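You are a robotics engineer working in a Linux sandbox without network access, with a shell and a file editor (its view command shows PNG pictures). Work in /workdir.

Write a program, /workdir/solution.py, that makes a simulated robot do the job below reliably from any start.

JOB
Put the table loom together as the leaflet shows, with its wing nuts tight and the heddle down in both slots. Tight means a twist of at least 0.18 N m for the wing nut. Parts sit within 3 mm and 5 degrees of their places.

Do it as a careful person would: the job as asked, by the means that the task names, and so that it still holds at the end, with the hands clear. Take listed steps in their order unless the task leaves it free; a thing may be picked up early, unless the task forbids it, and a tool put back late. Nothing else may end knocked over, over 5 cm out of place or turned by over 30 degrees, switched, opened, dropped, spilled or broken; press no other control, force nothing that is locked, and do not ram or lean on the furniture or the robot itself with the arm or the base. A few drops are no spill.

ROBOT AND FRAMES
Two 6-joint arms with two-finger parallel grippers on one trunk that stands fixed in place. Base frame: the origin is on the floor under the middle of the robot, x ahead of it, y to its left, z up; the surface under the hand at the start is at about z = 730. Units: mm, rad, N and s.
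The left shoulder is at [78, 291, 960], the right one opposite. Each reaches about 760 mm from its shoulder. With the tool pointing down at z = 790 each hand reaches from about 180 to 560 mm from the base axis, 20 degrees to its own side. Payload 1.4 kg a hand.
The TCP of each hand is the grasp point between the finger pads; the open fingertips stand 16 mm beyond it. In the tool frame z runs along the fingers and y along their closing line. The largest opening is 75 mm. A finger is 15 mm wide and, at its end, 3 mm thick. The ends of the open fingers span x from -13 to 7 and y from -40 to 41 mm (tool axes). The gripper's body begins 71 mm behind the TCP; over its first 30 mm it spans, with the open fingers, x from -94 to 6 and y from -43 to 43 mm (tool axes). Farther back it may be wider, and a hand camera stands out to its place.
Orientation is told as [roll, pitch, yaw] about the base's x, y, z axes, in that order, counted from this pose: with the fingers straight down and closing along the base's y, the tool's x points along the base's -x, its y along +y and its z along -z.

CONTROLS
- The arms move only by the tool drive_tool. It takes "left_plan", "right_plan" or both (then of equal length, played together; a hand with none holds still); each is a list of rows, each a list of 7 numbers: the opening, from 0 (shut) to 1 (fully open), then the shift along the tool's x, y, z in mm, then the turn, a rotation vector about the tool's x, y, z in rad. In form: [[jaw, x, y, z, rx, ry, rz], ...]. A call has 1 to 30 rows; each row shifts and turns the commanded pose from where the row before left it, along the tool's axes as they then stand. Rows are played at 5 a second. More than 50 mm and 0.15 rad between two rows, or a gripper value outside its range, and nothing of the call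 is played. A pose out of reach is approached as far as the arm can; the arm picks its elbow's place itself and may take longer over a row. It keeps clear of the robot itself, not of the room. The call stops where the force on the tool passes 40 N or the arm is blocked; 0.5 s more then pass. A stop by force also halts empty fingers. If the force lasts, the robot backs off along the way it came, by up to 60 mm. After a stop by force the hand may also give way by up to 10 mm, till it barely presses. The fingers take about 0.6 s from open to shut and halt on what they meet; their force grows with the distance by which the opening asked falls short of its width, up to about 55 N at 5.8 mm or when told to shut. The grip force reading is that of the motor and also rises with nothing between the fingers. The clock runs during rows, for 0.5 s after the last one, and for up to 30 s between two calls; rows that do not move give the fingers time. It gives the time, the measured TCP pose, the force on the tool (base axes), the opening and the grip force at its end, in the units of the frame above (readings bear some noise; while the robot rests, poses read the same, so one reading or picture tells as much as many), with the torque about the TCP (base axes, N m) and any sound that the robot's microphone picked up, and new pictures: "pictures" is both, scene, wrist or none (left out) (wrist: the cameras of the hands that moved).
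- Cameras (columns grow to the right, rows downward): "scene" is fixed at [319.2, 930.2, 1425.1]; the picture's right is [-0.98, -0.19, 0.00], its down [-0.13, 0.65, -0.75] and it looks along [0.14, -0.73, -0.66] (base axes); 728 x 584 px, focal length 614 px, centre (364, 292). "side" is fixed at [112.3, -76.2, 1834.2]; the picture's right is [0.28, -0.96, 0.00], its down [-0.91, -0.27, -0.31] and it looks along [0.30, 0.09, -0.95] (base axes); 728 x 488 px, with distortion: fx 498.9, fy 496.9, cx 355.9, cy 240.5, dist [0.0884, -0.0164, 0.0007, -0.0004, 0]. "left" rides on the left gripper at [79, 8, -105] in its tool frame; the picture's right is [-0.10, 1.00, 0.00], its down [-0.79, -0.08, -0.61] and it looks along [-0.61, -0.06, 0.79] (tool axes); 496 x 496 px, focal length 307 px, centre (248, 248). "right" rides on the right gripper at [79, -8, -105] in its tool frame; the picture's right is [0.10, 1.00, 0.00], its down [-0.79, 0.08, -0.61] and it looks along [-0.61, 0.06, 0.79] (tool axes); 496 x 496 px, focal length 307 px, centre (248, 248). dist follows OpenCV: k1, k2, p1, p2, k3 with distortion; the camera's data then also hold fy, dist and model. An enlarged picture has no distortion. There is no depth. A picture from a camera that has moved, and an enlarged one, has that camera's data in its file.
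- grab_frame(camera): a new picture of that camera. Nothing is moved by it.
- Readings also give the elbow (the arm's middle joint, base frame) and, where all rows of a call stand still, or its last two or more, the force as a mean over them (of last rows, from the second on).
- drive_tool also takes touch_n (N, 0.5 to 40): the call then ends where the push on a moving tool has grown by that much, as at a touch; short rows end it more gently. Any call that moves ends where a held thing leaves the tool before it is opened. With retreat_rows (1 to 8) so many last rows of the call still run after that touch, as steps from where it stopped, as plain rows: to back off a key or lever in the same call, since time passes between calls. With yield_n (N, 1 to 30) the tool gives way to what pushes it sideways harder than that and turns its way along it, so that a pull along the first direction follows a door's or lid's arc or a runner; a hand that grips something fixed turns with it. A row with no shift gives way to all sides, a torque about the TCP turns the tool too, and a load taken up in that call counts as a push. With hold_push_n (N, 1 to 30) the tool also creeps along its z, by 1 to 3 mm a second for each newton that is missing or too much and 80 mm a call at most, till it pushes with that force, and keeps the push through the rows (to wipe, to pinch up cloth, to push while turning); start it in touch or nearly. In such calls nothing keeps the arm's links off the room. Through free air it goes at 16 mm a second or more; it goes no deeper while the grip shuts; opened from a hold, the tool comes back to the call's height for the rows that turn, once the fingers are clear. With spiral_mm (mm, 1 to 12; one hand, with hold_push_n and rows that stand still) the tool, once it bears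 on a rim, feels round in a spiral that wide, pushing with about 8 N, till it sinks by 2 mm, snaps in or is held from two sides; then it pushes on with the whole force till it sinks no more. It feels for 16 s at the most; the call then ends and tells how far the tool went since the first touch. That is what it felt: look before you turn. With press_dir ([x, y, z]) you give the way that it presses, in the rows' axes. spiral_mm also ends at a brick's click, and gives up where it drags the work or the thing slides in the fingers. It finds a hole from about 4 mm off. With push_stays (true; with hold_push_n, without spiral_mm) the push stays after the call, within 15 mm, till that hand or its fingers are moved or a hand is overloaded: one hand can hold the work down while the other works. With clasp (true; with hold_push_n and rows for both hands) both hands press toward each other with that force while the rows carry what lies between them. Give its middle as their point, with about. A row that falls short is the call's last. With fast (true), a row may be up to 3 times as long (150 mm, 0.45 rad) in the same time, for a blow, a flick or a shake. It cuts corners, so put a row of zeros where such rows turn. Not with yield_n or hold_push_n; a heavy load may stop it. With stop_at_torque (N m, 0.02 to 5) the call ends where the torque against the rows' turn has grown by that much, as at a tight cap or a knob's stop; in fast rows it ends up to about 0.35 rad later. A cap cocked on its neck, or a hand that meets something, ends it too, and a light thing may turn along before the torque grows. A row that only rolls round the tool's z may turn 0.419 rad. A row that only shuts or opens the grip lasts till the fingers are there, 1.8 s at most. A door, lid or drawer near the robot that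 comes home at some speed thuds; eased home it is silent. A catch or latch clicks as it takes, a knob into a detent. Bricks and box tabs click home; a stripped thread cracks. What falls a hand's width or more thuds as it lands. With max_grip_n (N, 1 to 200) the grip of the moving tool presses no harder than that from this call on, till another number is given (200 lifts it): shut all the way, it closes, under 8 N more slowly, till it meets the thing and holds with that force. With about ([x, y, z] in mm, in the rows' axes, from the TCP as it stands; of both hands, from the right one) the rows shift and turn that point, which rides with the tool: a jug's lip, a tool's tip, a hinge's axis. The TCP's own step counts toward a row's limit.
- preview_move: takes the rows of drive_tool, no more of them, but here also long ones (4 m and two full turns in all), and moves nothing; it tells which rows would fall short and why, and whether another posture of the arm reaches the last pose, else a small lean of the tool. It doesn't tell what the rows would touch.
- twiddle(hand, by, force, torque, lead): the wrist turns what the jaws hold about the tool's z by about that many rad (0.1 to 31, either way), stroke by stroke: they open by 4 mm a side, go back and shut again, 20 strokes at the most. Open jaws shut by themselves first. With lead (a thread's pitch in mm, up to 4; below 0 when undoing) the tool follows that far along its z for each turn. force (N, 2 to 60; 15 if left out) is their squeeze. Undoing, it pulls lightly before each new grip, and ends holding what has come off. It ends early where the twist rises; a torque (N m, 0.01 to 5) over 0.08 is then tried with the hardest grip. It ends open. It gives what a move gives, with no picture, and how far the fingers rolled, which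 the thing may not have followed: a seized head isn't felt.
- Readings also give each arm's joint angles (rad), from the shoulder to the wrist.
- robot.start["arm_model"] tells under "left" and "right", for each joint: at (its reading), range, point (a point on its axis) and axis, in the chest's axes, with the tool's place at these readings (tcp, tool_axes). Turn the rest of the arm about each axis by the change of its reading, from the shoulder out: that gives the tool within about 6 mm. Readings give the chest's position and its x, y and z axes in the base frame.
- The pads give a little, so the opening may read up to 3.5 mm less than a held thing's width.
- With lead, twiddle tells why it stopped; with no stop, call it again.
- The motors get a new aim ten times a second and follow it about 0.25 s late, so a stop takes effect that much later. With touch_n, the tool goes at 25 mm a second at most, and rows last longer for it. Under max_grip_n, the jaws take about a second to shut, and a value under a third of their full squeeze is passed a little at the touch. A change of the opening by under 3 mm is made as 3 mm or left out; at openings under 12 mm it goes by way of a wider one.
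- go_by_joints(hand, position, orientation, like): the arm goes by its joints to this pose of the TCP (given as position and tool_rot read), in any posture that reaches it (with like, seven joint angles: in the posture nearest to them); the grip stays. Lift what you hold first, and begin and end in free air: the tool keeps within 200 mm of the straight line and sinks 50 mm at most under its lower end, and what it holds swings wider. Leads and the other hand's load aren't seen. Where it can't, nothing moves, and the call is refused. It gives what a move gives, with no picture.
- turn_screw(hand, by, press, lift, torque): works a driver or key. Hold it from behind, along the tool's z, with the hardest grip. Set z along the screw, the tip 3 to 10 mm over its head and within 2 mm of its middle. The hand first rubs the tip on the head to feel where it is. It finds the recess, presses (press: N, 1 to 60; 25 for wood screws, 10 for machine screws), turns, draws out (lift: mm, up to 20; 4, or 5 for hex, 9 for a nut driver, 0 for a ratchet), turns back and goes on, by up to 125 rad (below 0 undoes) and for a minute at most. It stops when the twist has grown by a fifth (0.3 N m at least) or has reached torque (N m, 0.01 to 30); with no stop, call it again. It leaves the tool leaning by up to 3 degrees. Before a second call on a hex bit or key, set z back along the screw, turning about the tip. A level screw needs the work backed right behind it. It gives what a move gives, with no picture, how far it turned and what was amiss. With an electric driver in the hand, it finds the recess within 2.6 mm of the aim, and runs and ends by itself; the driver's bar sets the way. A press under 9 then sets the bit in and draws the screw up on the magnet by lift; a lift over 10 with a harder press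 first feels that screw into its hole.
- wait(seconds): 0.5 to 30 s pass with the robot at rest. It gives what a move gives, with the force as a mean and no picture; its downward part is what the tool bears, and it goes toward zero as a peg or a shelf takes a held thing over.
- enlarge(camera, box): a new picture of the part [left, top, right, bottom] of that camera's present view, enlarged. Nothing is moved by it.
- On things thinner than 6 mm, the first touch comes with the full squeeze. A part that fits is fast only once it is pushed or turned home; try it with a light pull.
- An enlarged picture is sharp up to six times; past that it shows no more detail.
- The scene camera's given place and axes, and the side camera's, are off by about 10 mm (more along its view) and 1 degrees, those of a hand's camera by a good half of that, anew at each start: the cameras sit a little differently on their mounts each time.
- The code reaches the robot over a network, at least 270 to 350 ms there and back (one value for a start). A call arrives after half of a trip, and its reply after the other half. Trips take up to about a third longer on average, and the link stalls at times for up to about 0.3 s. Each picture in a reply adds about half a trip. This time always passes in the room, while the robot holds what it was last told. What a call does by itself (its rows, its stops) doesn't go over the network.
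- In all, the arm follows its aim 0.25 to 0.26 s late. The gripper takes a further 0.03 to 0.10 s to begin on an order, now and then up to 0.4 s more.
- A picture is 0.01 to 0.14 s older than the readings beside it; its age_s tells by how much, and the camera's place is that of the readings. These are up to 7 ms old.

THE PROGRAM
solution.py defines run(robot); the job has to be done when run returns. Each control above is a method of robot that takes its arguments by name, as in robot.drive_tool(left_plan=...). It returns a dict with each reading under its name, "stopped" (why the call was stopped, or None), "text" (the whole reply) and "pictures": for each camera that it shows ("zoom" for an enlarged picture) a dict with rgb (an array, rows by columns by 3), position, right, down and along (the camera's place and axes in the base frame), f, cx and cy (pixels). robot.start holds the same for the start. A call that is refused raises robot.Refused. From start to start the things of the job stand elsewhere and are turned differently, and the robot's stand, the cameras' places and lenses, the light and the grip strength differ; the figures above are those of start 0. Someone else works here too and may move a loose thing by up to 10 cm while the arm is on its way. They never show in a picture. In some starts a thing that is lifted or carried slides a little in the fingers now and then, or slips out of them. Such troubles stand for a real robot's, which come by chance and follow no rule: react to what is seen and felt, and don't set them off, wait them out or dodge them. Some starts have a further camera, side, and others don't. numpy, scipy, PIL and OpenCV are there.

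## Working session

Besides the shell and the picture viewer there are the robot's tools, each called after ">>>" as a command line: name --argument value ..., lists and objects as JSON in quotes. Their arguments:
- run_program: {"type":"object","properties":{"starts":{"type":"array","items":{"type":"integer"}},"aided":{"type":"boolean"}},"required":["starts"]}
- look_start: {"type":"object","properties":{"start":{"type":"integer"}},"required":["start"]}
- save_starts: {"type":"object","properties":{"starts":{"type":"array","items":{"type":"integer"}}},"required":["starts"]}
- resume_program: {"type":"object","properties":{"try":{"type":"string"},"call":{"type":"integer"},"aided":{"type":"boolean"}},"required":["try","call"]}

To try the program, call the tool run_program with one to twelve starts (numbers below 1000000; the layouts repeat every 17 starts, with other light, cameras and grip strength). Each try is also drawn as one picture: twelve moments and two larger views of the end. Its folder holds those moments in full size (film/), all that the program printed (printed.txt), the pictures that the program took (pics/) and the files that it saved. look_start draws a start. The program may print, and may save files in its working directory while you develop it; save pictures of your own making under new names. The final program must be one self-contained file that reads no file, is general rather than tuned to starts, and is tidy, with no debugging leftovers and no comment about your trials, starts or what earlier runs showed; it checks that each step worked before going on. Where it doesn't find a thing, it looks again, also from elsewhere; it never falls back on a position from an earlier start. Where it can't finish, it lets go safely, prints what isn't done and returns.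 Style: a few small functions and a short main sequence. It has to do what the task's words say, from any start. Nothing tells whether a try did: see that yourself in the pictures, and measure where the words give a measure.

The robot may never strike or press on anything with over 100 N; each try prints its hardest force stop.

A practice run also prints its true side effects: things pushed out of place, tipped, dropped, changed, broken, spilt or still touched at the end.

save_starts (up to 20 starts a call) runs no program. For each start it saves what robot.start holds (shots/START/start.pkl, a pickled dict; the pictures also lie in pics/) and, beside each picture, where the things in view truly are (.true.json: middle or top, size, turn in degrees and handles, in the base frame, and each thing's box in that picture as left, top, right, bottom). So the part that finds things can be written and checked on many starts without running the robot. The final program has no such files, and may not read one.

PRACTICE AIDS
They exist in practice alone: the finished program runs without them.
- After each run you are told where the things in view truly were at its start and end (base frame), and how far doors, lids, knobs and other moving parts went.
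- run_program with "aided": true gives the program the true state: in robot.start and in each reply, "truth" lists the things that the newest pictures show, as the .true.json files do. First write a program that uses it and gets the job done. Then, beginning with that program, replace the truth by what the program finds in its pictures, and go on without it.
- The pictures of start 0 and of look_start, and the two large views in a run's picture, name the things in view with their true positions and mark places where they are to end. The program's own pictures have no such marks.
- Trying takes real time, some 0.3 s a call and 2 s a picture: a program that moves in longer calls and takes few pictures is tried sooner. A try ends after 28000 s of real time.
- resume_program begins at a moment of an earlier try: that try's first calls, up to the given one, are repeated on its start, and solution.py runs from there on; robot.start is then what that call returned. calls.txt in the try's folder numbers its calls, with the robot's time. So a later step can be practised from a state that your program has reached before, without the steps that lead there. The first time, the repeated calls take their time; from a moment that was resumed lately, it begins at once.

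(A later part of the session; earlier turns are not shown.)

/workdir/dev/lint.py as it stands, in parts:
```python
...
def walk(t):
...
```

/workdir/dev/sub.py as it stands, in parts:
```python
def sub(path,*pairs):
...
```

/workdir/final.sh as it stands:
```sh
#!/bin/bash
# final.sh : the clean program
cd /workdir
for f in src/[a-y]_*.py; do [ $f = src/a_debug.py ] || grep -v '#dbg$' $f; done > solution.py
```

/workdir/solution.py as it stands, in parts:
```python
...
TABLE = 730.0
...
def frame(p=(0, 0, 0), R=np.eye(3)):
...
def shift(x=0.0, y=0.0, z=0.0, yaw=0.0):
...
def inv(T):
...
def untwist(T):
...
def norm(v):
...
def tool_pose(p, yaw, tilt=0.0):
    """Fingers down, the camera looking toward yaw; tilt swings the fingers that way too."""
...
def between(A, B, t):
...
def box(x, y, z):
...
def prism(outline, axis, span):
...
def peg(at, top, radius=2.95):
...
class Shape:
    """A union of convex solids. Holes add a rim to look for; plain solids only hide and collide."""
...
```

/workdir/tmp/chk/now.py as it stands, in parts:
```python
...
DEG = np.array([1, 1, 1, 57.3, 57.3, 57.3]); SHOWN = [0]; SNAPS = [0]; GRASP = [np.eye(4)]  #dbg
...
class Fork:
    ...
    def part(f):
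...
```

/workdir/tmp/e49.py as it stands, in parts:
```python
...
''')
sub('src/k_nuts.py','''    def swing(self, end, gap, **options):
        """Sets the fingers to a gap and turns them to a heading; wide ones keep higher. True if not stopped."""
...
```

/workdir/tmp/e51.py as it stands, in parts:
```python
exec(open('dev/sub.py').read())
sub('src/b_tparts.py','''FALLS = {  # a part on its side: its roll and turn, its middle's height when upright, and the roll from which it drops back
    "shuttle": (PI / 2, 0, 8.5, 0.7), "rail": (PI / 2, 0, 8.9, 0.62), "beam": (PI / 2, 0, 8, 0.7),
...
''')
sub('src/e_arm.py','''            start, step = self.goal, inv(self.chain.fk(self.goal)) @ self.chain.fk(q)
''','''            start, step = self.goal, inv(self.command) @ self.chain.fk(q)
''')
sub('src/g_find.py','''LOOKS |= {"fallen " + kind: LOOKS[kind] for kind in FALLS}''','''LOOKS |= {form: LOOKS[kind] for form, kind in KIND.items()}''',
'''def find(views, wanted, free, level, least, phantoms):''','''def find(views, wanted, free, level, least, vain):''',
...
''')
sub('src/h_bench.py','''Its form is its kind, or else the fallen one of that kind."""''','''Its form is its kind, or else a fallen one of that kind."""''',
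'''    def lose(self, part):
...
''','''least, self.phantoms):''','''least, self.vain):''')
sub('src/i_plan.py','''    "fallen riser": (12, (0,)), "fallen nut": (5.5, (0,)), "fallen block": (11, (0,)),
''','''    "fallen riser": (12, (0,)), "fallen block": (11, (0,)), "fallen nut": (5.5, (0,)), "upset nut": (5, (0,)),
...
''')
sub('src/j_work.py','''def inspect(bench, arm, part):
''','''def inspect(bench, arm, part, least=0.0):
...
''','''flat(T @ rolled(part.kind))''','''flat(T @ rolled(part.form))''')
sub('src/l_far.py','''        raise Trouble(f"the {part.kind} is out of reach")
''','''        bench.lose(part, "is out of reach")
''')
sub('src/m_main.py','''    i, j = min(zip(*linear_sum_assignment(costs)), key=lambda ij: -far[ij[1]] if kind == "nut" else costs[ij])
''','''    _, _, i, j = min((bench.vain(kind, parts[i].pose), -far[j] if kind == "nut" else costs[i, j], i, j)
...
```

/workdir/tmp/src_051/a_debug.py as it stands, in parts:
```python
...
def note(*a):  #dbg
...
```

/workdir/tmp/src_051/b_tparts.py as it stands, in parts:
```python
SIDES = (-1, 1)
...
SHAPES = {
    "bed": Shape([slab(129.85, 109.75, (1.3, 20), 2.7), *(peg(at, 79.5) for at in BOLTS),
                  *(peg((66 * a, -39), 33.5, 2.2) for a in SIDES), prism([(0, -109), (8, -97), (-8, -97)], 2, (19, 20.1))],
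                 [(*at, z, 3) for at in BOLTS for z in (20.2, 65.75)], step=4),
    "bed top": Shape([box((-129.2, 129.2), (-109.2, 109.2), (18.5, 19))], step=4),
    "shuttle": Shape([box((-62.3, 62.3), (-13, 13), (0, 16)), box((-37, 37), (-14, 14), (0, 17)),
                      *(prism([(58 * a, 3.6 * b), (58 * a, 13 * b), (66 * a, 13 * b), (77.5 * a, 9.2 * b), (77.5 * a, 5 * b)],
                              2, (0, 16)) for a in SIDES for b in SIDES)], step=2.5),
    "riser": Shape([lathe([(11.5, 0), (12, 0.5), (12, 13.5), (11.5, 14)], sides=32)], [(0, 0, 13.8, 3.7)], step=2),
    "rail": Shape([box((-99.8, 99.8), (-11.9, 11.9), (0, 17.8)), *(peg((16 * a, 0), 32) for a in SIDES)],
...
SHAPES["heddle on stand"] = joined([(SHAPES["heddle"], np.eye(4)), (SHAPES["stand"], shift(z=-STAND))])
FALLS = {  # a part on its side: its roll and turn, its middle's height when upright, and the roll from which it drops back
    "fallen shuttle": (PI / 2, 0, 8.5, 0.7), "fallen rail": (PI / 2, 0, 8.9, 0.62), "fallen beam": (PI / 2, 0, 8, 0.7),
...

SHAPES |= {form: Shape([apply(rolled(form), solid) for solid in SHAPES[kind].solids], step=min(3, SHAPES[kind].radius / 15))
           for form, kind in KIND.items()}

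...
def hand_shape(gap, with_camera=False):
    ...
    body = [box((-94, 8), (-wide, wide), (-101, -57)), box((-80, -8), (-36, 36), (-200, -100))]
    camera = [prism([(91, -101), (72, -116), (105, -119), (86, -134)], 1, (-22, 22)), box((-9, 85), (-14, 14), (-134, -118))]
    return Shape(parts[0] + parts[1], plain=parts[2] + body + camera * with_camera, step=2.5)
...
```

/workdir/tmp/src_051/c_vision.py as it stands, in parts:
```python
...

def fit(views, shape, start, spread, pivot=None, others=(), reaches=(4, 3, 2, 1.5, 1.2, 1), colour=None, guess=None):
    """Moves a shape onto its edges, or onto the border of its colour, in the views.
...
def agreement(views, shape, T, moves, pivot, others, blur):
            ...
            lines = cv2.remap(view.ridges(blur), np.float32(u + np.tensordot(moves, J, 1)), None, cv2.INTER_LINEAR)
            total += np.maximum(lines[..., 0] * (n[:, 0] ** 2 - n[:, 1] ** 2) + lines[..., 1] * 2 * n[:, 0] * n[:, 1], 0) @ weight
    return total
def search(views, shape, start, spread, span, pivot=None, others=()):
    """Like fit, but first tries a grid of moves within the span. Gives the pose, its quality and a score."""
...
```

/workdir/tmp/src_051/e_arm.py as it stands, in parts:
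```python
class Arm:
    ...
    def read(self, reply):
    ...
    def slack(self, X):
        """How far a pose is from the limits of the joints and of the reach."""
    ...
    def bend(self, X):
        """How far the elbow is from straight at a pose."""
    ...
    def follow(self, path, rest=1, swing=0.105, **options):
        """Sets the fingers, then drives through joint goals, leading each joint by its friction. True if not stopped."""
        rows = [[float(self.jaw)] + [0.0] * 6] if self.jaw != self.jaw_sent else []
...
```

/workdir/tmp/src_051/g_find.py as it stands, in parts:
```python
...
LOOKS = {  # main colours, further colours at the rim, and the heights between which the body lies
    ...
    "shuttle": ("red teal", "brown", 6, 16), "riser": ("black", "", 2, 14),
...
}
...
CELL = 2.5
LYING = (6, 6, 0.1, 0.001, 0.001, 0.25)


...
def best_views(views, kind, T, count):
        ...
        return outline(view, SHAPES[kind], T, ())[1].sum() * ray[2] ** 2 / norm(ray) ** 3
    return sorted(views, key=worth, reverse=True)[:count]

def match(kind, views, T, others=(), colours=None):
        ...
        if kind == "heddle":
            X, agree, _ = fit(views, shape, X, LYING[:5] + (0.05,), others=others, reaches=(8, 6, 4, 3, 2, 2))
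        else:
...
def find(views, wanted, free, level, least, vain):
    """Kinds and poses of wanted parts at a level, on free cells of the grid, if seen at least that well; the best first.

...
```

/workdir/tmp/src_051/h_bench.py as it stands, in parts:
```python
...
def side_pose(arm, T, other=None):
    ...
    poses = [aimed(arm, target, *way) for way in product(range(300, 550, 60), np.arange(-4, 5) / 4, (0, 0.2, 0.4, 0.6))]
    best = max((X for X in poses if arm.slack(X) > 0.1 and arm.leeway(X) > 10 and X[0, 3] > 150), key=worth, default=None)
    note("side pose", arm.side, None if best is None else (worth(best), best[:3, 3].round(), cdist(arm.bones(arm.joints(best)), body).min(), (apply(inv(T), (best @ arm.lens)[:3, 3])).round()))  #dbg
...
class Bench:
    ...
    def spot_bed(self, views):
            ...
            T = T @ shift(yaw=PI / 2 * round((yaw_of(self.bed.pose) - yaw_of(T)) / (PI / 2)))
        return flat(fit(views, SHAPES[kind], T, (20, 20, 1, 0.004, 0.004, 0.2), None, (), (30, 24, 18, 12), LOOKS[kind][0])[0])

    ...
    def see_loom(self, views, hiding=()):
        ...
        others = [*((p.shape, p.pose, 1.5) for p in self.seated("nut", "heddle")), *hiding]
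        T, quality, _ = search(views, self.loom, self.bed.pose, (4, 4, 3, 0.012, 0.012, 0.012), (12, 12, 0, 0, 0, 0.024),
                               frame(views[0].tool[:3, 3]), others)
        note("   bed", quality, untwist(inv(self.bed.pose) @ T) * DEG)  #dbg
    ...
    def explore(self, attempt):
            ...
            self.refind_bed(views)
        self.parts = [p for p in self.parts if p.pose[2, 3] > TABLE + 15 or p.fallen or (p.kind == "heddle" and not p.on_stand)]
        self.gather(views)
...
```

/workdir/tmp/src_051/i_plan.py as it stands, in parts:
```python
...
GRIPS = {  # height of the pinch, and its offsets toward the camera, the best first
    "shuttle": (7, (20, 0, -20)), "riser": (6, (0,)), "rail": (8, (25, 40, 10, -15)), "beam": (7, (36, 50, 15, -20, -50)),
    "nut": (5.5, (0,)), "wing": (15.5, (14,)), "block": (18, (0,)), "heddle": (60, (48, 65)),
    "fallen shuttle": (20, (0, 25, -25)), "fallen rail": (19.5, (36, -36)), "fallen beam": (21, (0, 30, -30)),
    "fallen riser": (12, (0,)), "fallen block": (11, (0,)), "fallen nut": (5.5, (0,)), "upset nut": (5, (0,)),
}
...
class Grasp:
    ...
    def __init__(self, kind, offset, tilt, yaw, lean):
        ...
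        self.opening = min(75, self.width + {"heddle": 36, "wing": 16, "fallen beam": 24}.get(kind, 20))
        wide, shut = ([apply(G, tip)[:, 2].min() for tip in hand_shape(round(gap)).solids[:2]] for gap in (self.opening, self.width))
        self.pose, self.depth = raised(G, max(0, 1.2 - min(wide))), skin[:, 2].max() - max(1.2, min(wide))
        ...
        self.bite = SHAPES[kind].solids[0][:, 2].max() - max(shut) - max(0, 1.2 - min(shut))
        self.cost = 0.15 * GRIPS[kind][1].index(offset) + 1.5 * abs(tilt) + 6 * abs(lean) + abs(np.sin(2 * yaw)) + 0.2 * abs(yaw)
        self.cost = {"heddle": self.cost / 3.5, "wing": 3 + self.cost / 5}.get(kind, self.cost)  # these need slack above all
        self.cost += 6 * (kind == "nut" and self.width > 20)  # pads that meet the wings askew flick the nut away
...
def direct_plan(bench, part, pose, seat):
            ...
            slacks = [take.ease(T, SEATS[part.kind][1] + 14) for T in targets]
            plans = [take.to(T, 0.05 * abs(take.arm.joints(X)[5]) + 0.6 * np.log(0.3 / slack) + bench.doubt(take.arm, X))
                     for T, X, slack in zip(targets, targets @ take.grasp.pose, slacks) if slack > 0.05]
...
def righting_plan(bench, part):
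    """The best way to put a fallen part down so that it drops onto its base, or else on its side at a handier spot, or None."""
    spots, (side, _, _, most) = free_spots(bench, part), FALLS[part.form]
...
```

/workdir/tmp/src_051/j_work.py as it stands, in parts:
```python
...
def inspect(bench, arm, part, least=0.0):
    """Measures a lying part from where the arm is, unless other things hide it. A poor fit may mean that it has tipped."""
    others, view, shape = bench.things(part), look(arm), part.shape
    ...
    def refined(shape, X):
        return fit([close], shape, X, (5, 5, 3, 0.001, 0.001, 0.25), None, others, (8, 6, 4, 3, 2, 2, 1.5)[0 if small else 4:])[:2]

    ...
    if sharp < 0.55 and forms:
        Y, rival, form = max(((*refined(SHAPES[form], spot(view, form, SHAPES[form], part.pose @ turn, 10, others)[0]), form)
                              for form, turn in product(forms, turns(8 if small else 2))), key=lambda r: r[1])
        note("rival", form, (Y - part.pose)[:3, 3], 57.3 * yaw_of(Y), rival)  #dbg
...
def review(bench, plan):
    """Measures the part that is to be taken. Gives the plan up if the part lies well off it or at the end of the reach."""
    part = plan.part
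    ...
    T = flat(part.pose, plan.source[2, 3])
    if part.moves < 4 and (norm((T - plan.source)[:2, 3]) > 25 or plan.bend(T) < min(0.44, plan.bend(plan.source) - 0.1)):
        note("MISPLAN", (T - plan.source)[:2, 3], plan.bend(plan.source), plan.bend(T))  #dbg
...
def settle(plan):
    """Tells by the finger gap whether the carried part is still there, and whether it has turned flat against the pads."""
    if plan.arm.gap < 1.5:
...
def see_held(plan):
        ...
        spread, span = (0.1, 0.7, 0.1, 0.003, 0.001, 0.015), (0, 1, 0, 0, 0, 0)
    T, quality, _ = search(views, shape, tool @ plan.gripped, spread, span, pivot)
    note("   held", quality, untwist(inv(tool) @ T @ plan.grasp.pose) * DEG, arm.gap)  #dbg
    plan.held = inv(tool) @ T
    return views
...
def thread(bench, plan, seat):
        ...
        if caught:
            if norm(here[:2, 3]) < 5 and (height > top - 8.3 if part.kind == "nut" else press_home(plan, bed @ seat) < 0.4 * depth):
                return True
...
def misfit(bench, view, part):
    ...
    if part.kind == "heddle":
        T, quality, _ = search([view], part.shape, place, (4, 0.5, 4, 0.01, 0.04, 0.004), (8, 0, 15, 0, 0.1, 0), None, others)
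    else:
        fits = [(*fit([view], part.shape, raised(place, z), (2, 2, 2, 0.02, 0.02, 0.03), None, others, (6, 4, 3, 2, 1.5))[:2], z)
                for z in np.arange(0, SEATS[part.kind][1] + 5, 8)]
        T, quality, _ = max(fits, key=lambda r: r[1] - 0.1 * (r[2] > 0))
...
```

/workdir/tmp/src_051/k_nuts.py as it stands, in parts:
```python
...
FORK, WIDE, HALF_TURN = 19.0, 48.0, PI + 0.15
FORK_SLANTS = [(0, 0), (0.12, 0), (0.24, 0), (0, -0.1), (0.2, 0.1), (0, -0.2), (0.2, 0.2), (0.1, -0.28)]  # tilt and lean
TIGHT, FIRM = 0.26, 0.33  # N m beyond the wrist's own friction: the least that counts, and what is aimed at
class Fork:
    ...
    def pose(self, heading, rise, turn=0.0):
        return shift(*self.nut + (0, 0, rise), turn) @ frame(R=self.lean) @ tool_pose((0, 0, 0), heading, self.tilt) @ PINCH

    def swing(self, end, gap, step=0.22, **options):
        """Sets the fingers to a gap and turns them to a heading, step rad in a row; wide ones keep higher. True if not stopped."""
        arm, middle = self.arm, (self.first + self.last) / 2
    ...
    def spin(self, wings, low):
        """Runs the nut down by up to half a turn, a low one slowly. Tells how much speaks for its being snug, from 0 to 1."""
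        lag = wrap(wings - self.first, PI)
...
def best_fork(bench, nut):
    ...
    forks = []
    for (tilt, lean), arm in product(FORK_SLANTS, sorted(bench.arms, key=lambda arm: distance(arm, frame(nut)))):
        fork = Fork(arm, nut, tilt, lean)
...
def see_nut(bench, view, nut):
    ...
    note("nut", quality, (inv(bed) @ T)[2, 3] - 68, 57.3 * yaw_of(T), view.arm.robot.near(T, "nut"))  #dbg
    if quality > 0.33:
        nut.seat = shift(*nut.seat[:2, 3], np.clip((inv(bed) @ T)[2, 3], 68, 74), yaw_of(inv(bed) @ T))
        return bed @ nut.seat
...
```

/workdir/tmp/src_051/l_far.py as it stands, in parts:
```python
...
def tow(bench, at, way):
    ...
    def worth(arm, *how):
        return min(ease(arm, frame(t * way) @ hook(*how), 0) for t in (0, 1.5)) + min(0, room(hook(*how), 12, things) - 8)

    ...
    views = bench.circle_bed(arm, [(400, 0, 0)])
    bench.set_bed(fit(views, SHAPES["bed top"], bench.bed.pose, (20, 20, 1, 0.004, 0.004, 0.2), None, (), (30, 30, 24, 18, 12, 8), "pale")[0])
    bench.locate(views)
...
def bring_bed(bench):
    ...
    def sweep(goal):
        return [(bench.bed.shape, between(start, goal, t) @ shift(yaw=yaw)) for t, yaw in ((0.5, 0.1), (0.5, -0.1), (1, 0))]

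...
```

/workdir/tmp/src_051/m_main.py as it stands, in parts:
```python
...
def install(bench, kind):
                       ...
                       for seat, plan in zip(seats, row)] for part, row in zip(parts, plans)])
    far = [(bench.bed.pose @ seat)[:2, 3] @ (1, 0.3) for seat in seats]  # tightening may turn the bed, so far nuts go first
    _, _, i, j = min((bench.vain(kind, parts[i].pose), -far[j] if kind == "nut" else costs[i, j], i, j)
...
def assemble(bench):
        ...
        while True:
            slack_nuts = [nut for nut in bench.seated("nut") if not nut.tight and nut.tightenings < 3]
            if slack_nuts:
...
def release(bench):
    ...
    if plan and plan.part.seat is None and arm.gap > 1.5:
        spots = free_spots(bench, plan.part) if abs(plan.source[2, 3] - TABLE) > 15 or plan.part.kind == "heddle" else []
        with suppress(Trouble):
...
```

```bash
cd /workdir && cp solution.py tmp/clean_before.py && cat > tmp/wrap.py <<'EOF'
exec(open('dev/sub.py').read())
def w(f, old, at, indent):
    p='src/'+f; s=open(p).read(); assert s.count(old)==1,(f,old,s.count(old))
    i=s.index(old); j=s.index(at,i); assert j-i<200 and s[j-1]==' ',(f,at)
    open(p,'w').write(s[:j-1]+'\n'+' '*indent+s[j:])
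def r(f, old, new):
    p='src/'+f; s=open(p).read(); assert s.count(old)==1,(f,old,s.count(old)); open(p,'w').write(s.replace(old,new))
w('b_tparts.py','*(peg((66 * a, -39)','prism([(0, -109)',18)
r('b_tparts.py','''(66 * a, 13 * b), (77.5 * a, 9.2 * b), (77.5 * a, 5 * b)],
                              2, (0, 16)) for a in SIDES for b in SIDES)], step=2.5),''','''(66 * a, 13 * b),
                               (77.5 * a, 9.2 * b), (77.5 * a, 5 * b)], 2, (0, 16)) for a in SIDES for b in SIDES)],
                     step=2.5),''')
r('b_tparts.py',"FALLS = {  # a part on its side: its roll and turn, its middle's height when upright, and the roll from which it drops back","FALLS = {  # a part on its side: roll and turn, its middle's height when upright, and the roll from which it drops back")
w('b_tparts.py','SHAPES |= {form: Shape(','step=min(3',23)
r('b_tparts.py','''radius / 15))
           for form''','radius / 15)) for form')
w('b_tparts.py','camera = [prism(','box((-9, 85)',14)
r('c_vision.py','''            total += np.maximum(lines[..., 0] * (n[:, 0] ** 2 - n[:, 1] ** 2) + lines[..., 1] * 2 * n[:, 0] * n[:, 1], 0) @ weight''',
'''            aligned = lines[..., 0] * (n[:, 0] ** 2 - n[:, 1] ** 2) + lines[..., 1] * 2 * n[:, 0] * n[:, 1]
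            total += np.maximum(aligned, 0) @ weight''')
r('e_arm.py','Sets the fingers, then drives through joint goals, leading each joint by its friction. True if not stopped.','Sets the fingers, then drives through joint goals, each led by its friction. True if not stopped.')
r('g_find.py','Kinds and poses of wanted parts at a level, on free cells of the grid, if seen at least that well; the best first.','Kinds and poses of wanted parts at a level, on free cells of the grid, if seen that well; the best first.')
w('h_bench.py','best = max((X for X in poses if arm.slack(X) > 0.1','key=worth',15)
r('h_bench.py','''        return flat(fit(views, SHAPES[kind], T, (20, 20, 1, 0.004, 0.004, 0.2), None, (), (30, 24, 18, 12), LOOKS[kind][0])[0])''',
'''        return flat(fit(views, SHAPES[kind], T, ADRIFT, reaches=(30, 24, 18, 12), colour=LOOKS[kind][0])[0])''')
r('l_far.py','''    bench.set_bed(fit(views, SHAPES["bed top"], bench.bed.pose, (20, 20, 1, 0.004, 0.004, 0.2), None, (), (30, 30, 24, 18, 12, 8), "pale")[0])''',
'''    bench.set_bed(fit(views, SHAPES["bed top"], bench.bed.pose, ADRIFT, None, (), (30, 30, 24, 18, 12, 8), "pale")[0])''')
r('g_find.py','LYING = (6, 6, 0.1, 0.001, 0.001, 0.25)\n','LYING = (6, 6, 0.1, 0.001, 0.001, 0.25)  # how far a fit may move a part, and the bed\nADRIFT = (20, 20, 1, 0.004, 0.004, 0.2)\n')
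r('h_bench.py','''(4, 4, 3, 0.012, 0.012, 0.012), (12, 12, 0, 0, 0, 0.024),
                               frame(''','''(4, 4, 3, 0.012, 0.012, 0.012),
                               (12, 12, 0, 0, 0, 0.024), frame(''')
w('h_bench.py','self.parts = [p for p in self.parts if p.pose','if p.pose',22)
r('i_plan.py','''"rail": (8, (25, 40, 10, -15)), "beam": (7, (36, 50, 15, -20, -50)),
    "nut": (5.5, (0,)), "wing": (15.5, (14,)), "block": (18, (0,)), "heddle": (60, (48, 65)),''','''"rail": (8, (25, 40, 10, -15)),
    "beam": (7, (36, 50, 15, -20, -50)), "nut": (5.5, (0,)), "wing": (15.5, (14,)),
    "block": (18, (0,)), "heddle": (60, (48, 65)),''')
w('i_plan.py','wide, shut = (','for gap in',22)
r('i_plan.py','''        self.cost = 0.15 * GRIPS[kind][1].index(offset) + 1.5 * abs(tilt) + 6 * abs(lean) + abs(np.sin(2 * yaw)) + 0.2 * abs(yaw)
        self.cost = {"heddle": self.cost / 3.5, "wing": 3 + self.cost / 5}.get(kind, self.cost)  # these need slack above all''',
'''        cost = (0.15 * GRIPS[kind][1].index(offset) + 1.5 * abs(tilt) + 6 * abs(lean)
                + abs(np.sin(2 * yaw)) + 0.2 * abs(yaw))
        self.cost = {"heddle": cost / 3.5, "wing": 3 + cost / 5}.get(kind, cost)  # these need slack above all''')
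w('i_plan.py','plans = [take.to(T, 0.05','+ bench.doubt(take.arm, X)',32)
r('i_plan.py','The best way to put a fallen part down so that it drops onto its base, or else on its side at a handier spot, or None.','The best way to put a fallen part down so that it drops onto its base, else at a handier spot, or None.')
r('j_work.py','Measures a lying part from where the arm is, unless other things hide it. A poor fit may mean that it has tipped.','Measures a lying part from where the arm is, unless things hide it. A poor fit may mean that it has tipped.')
w('j_work.py','return fit([close], shape, X','(8, 6, 4, 3',19)
r('j_work.py','''        Y, rival, form = max(((*refined(SHAPES[form], spot(view, form, SHAPES[form], part.pose @ turn, 10, others)[0]), form)
                              for form, turn in product(forms, turns(8 if small else 2))), key=lambda r: r[1])''',
'''        rough = [(spot(view, form, SHAPES[form], part.pose @ turn, 10, others)[0], form)
                 for form, turn in product(forms, turns(8 if small else 2))]
        Y, rival, form = max(((*refined(SHAPES[form], Y), form) for Y, form in rough), key=lambda r: r[1])''')
r('j_work.py','Measures the part that is to be taken. Gives the plan up if the part lies well off it or at the end of the reach.','Measures the part to be taken. Gives the plan up if the part lies well off it or at the end of the reach.')
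r('j_work.py','''    if part.moves < 4 and (norm((T - plan.source)[:2, 3]) > 25 or plan.bend(T) < min(0.44, plan.bend(plan.source) - 0.1)):''',
'''    stretched = plan.bend(T) < min(0.44, plan.bend(plan.source) - 0.1)
    if part.moves < 4 and (norm((T - plan.source)[:2, 3]) > 25 or stretched):''')
r('j_work.py','Tells by the finger gap whether the carried part is still there, and whether it has turned flat against the pads.','Tells by the finger gap whether the carried part is still there, and whether it lies flat on the pads.')
w('j_work.py','if norm(here[:2, 3]) < 5 and (height','else press_home',42)
w('j_work.py','T, quality, _ = search([view], part.shape, place,','None, others',31)
r('j_work.py','''        fits = [(*fit([view], part.shape, raised(place, z), (2, 2, 2, 0.02, 0.02, 0.03), None, others, (6, 4, 3, 2, 1.5))[:2], z)
                for z in''','''        fits = [(*fit([view], part.shape, raised(place, z), (2, 2, 2, 0.02, 0.02, 0.03), None, others,
                      (6, 4, 3, 2, 1.5))[:2], z) for z in''')
r('k_nuts.py','FORK_SLANTS = [(0, 0), (0.12, 0), (0.24, 0), (0, -0.1), (0.2, 0.1), (0, -0.2), (0.2, 0.2), (0.1, -0.28)]  # tilt and lean','SLANTS = [(0, 0), (0.12, 0), (0.24, 0), (0, -0.1), (0.2, 0.1), (0, -0.2), (0.2, 0.2), (0.1, -0.28)]  # tilt and lean')
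r('k_nuts.py','product(FORK_SLANTS,','product(SLANTS,')
r('k_nuts.py','''        return shift(*self.nut + (0, 0, rise), turn) @ frame(R=self.lean) @ tool_pose((0, 0, 0), heading, self.tilt) @ PINCH''',
'''        hub = shift(*self.nut + (0, 0, rise), turn)
        return hub @ frame(R=self.lean) @ tool_pose((0, 0, 0), heading, self.tilt) @ PINCH''')
r('k_nuts.py','Sets the fingers to a gap and turns them to a heading, step rad in a row; wide ones keep higher. True if not stopped.','Turns the fingers to a heading with that gap, step rad in a row; wide ones higher. True if not stopped.')
r('k_nuts.py','Runs the nut down by up to half a turn, a low one slowly. Tells how much speaks for its being snug, from 0 to 1.','Runs the nut down by up to half a turn, a low one slowly. Tells how snug it seems, from 0 to 1.')
r('l_far.py','''        return min(ease(arm, frame(t * way) @ hook(*how), 0) for t in (0, 1.5)) + min(0, room(hook(*how), 12, things) - 8)''',
'''        slack = min(ease(arm, frame(t * way) @ hook(*how), 0) for t in (0, 1.5))
        return slack + min(0, room(hook(*how), 12, things) - 8)''')
w('l_far.py','return [(bench.bed.shape, between(start','for t, yaw',16)
r('m_main.py','  # tightening may turn the bed, so far nuts go first','  # far nuts go first: tightening may turn the bed')
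r('m_main.py','''        spots = free_spots(bench, plan.part) if abs(plan.source[2, 3] - TABLE) > 15 or plan.part.kind == "heddle" else []''',
'''        elsewhere = abs(plan.source[2, 3] - TABLE) > 15 or plan.part.kind == "heddle"
        spots = free_spots(bench, plan.part) if elsewhere else []''')
# behaviour
r('j_work.py','''    T, quality, _ = search(views, shape, tool @ plan.gripped, spread, span, pivot)
    plan.held = inv(tool) @ T
    note("   held", quality, untwist(inv(tool) @ T @ plan.grasp.pose) * DEG, arm.gap)  #dbg''' if 0 else '''    T, quality, _ = search(views, shape, tool @ plan.gripped, spread, span, pivot)
''','''    plan.held = inv(tool) @ search(views, shape, tool @ plan.gripped, spread, span, pivot)[0]
''')
r('k_nuts.py','    if quality > 0.33:\n','    if quality > (0.33 if nut.seat[2, 3] > 72 else 0.28):  # one that is well down its thread cannot have left\n')
r('m_main.py','nut.tightenings < 3','nut.tightenings < 5')
EOF
python tmp/wrap.py; grep -n -A4 "plan.held = inv(tool) @ search" src/j_work.py
```

```text
158:    plan.held = inv(tool) @ search(views, shape, tool @ plan.gripped, spread, span, pivot)[0]
159-    note("   held", quality, untwist(inv(tool) @ T @ plan.grasp.pose) * DEG, arm.gap)  #dbg
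160-    plan.held = inv(tool) @ T
161-    return views
162-
```

```bash
cd /workdir && sed -i '159s/.*/    note("   held", untwist(plan.held @ plan.grasp.pose) * DEG, arm.gap)  #dbg/;160d' src/j_work.py && sed -n 155,162p src/j_work.py && ./final.sh && python dev/lint.py; awk 'length>120{print NR": "$0}' solution.py; python - <<'EOF'
import ast,difflib
def n(p):
    t=ast.parse(open(p).read())
    for x in ast.walk(t):
        if isinstance(x,(ast.FunctionDef,ast.ClassDef,ast.Module)) and ast.get_docstring(x): x.body=x.body[1:] or [ast.Pass()]
    return ast.unparse(t).split('\n')
for l in difflib.unified_diff(n('tmp/clean_before.py'),n('solution.py'),lineterm='',n=0):
    if not l.startswith('@@'): print(l[:230])
EOF
cp solution.py tmp/final_a.py; ./build.sh dev/save.py; python dev/lint.py | grep -v "unused local"; time python dev/mock.py 1; ./final.sh; cmp solution.py tmp/final_a.py
```

```text
        spread, span = spread[:5] + (0.25,), span[:5] + (0.4,)
    elif kind == "heddle":  # seen edge-on, it shows only how it lies across the hand
        spread, span = (0.1, 0.7, 0.1, 0.003, 0.001, 0.015), (0, 1, 0, 0, 0, 0)
    plan.held = inv(tool) @ search(views, shape, tool @ plan.gripped, spread, span, pivot)[0]
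    note("   held", untwist(plan.held @ plan.grasp.pose) * DEG, arm.gap)  #dbg
    return views


unused local angles in lathe
unused local c in __init__
unused local o in __init__
unused local T in joined
unused local part in hand_shape
unused local s in hand_shape
unused local total in share
unused local local in linearise
unused local centre in levers
unused local T in residual
unused local side in survey
unused local ahead in survey
unused local aside in survey
unused local spread in refind_bed
unused local span in refind_bed
unused local rise in swing
unused top set()
1886:     far = [(bench.bed.pose @ seat)[:2, 3] @ (1, 0.3) for seat in seats]  # far nuts go first: tightening may turn the bed
--- 
+++ 
-            total += np.maximum(lines[..., 0] * (n[:, 0] ** 2 - n[:, 1] ** 2) + lines[..., 1] * 2 * n[:, 0] * n[:, 1], 0) @ weight
+            aligned = lines[..., 0] * (n[:, 0] ** 2 - n[:, 1] ** 2) + lines[..., 1] * 2 * n[:, 0] * n[:, 1]
+            total += np.maximum(aligned, 0) @ weight
+ADRIFT = (20, 20, 1, 0.004, 0.004, 0.2)
-        return flat(fit(views, SHAPES[kind], T, (20, 20, 1, 0.004, 0.004, 0.2), None, (), (30, 24, 18, 12), LOOKS[kind][0])[0])
+        return flat(fit(views, SHAPES[kind], T, ADRIFT, reaches=(30, 24, 18, 12), colour=LOOKS[kind][0])[0])
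-        self.cost = 0.15 * GRIPS[kind][1].index(offset) + 1.5 * abs(tilt) + 6 * abs(lean) + abs(np.sin(2 * yaw)) + 0.2 * abs(yaw)
-        self.cost = {'heddle': self.cost / 3.5, 'wing': 3 + self.cost / 5}.get(kind, self.cost)
+        cost = 0.15 * GRIPS[kind][1].index(offset) + 1.5 * abs(tilt) + 6 * abs(lean) + abs(np.sin(2 * yaw)) + 0.2 * abs(yaw)
+        self.cost = {'heddle': cost / 3.5, 'wing': 3 + cost / 5}.get(kind, cost)
-        Y, rival, form = max(((*refined(SHAPES[form], spot(view, form, SHAPES[form], part.pose @ turn, 10, others)[0]), form) for form, turn in product(forms, turns(8 if small else 2))), key=lambda r: r[1])
+        rough = [(spot(view, form, SHAPES[form], part.pose @ turn, 10, others)[0], form) for form, turn in product(forms, turns(8 if small else 2))]
+        Y, rival, form = max(((*refined(SHAPES[form], Y), form) for Y, form in rough), key=lambda r: r[1])
-    if part.moves < 4 and (norm((T - plan.source)[:2, 3]) > 25 or plan.bend(T) < min(0.44, plan.bend(plan.source) - 0.1)):
+    stretched = plan.bend(T) < min(0.44, plan.bend(plan.source) - 0.1)
+    if part.moves < 4 and (norm((T - plan.source)[:2, 3]) > 25 or stretched):
-    T, quality, _ = search(views, shape, tool @ plan.gripped, spread, span, pivot)
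-    plan.held = inv(tool) @ T
+    plan.held = inv(tool) @ search(views, shape, tool @ plan.gripped, spread, span, pivot)[0]
-FORK_SLANTS = [(0, 0), (0.12, 0), (0.24, 0), (0, -0.1), (0.2, 0.1), (0, -0.2), (0.2, 0.2), (0.1, -0.28)]
+SLANTS = [(0, 0), (0.12, 0), (0.24, 0), (0, -0.1), (0.2, 0.1), (0, -0.2), (0.2, 0.2), (0.1, -0.28)]
-        return shift(*self.nut + (0, 0, rise), turn) @ frame(R=self.lean) @ tool_pose((0, 0, 0), heading, self.tilt) @ PINCH
+        hub = shift(*self.nut + (0, 0, rise), turn)
+        return hub @ frame(R=self.lean) @ tool_pose((0, 0, 0), heading, self.tilt) @ PINCH
-    for (tilt, lean), arm in product(FORK_SLANTS, sorted(bench.arms, key=lambda arm: distance(arm, frame(nut)))):
+    for (tilt, lean), arm in product(SLANTS, sorted(bench.arms, key=lambda arm: distance(arm, frame(nut)))):
-    if quality > 0.33:
+    if quality > (0.33 if nut.seat[2, 3] > 72 else 0.28):
-        return min((ease(arm, frame(t * way) @ hook(*how), 0) for t in (0, 1.5))) + min(0, room(hook(*how), 12, things) - 8)
+        slack = min((ease(arm, frame(t * way) @ hook(*how), 0) for t in (0, 1.5)))
+        return slack + min(0, room(hook(*how), 12, things) - 8)
-    bench.set_bed(fit(views, SHAPES['bed top'], bench.bed.pose, (20, 20, 1, 0.004, 0.004, 0.2), None, (), (30, 30, 24, 18, 12, 8), 'pale')[0])
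+    bench.set_bed(fit(views, SHAPES['bed top'], bench.bed.pose, ADRIFT, None, (), (30, 30, 24, 18, 12, 8), 'pale')[0])
-            slack_nuts = [nut for nut in bench.seated('nut') if not nut.tight and nut.tightenings < 3]
+            slack_nuts = [nut for nut in bench.seated('nut') if not nut.tight and nut.tightenings < 5]
-        spots = free_spots(bench, plan.part) if abs(plan.source[2, 3] - TABLE) > 15 or plan.part.kind == 'heddle' else []
+        elsewhere = abs(plan.source[2, 3] - TABLE) > 15 or plan.part.kind == 'heddle'
+        spots = free_spots(bench, plan.part) if elsewhere else []
unused top {'GRASP', 'restore'}
The loom is put together.
1 calls 575 rows 4757 19 s
real	0m19.346s
user	0m20.974s
sys	0m0.090s
```

```bash
cd /workdir && sed -i 's/# far nuts go first: tightening may turn the bed/# far nuts first: tightening may turn the bed/' src/m_main.py && ./final.sh && awk 'length>120' solution.py | wc -l && python -c "import ast;ast.parse(open('solution.py').read())" && cp solution.py tmp/final_a.py && cp -r src tmp/src_052
```

```text
0
```

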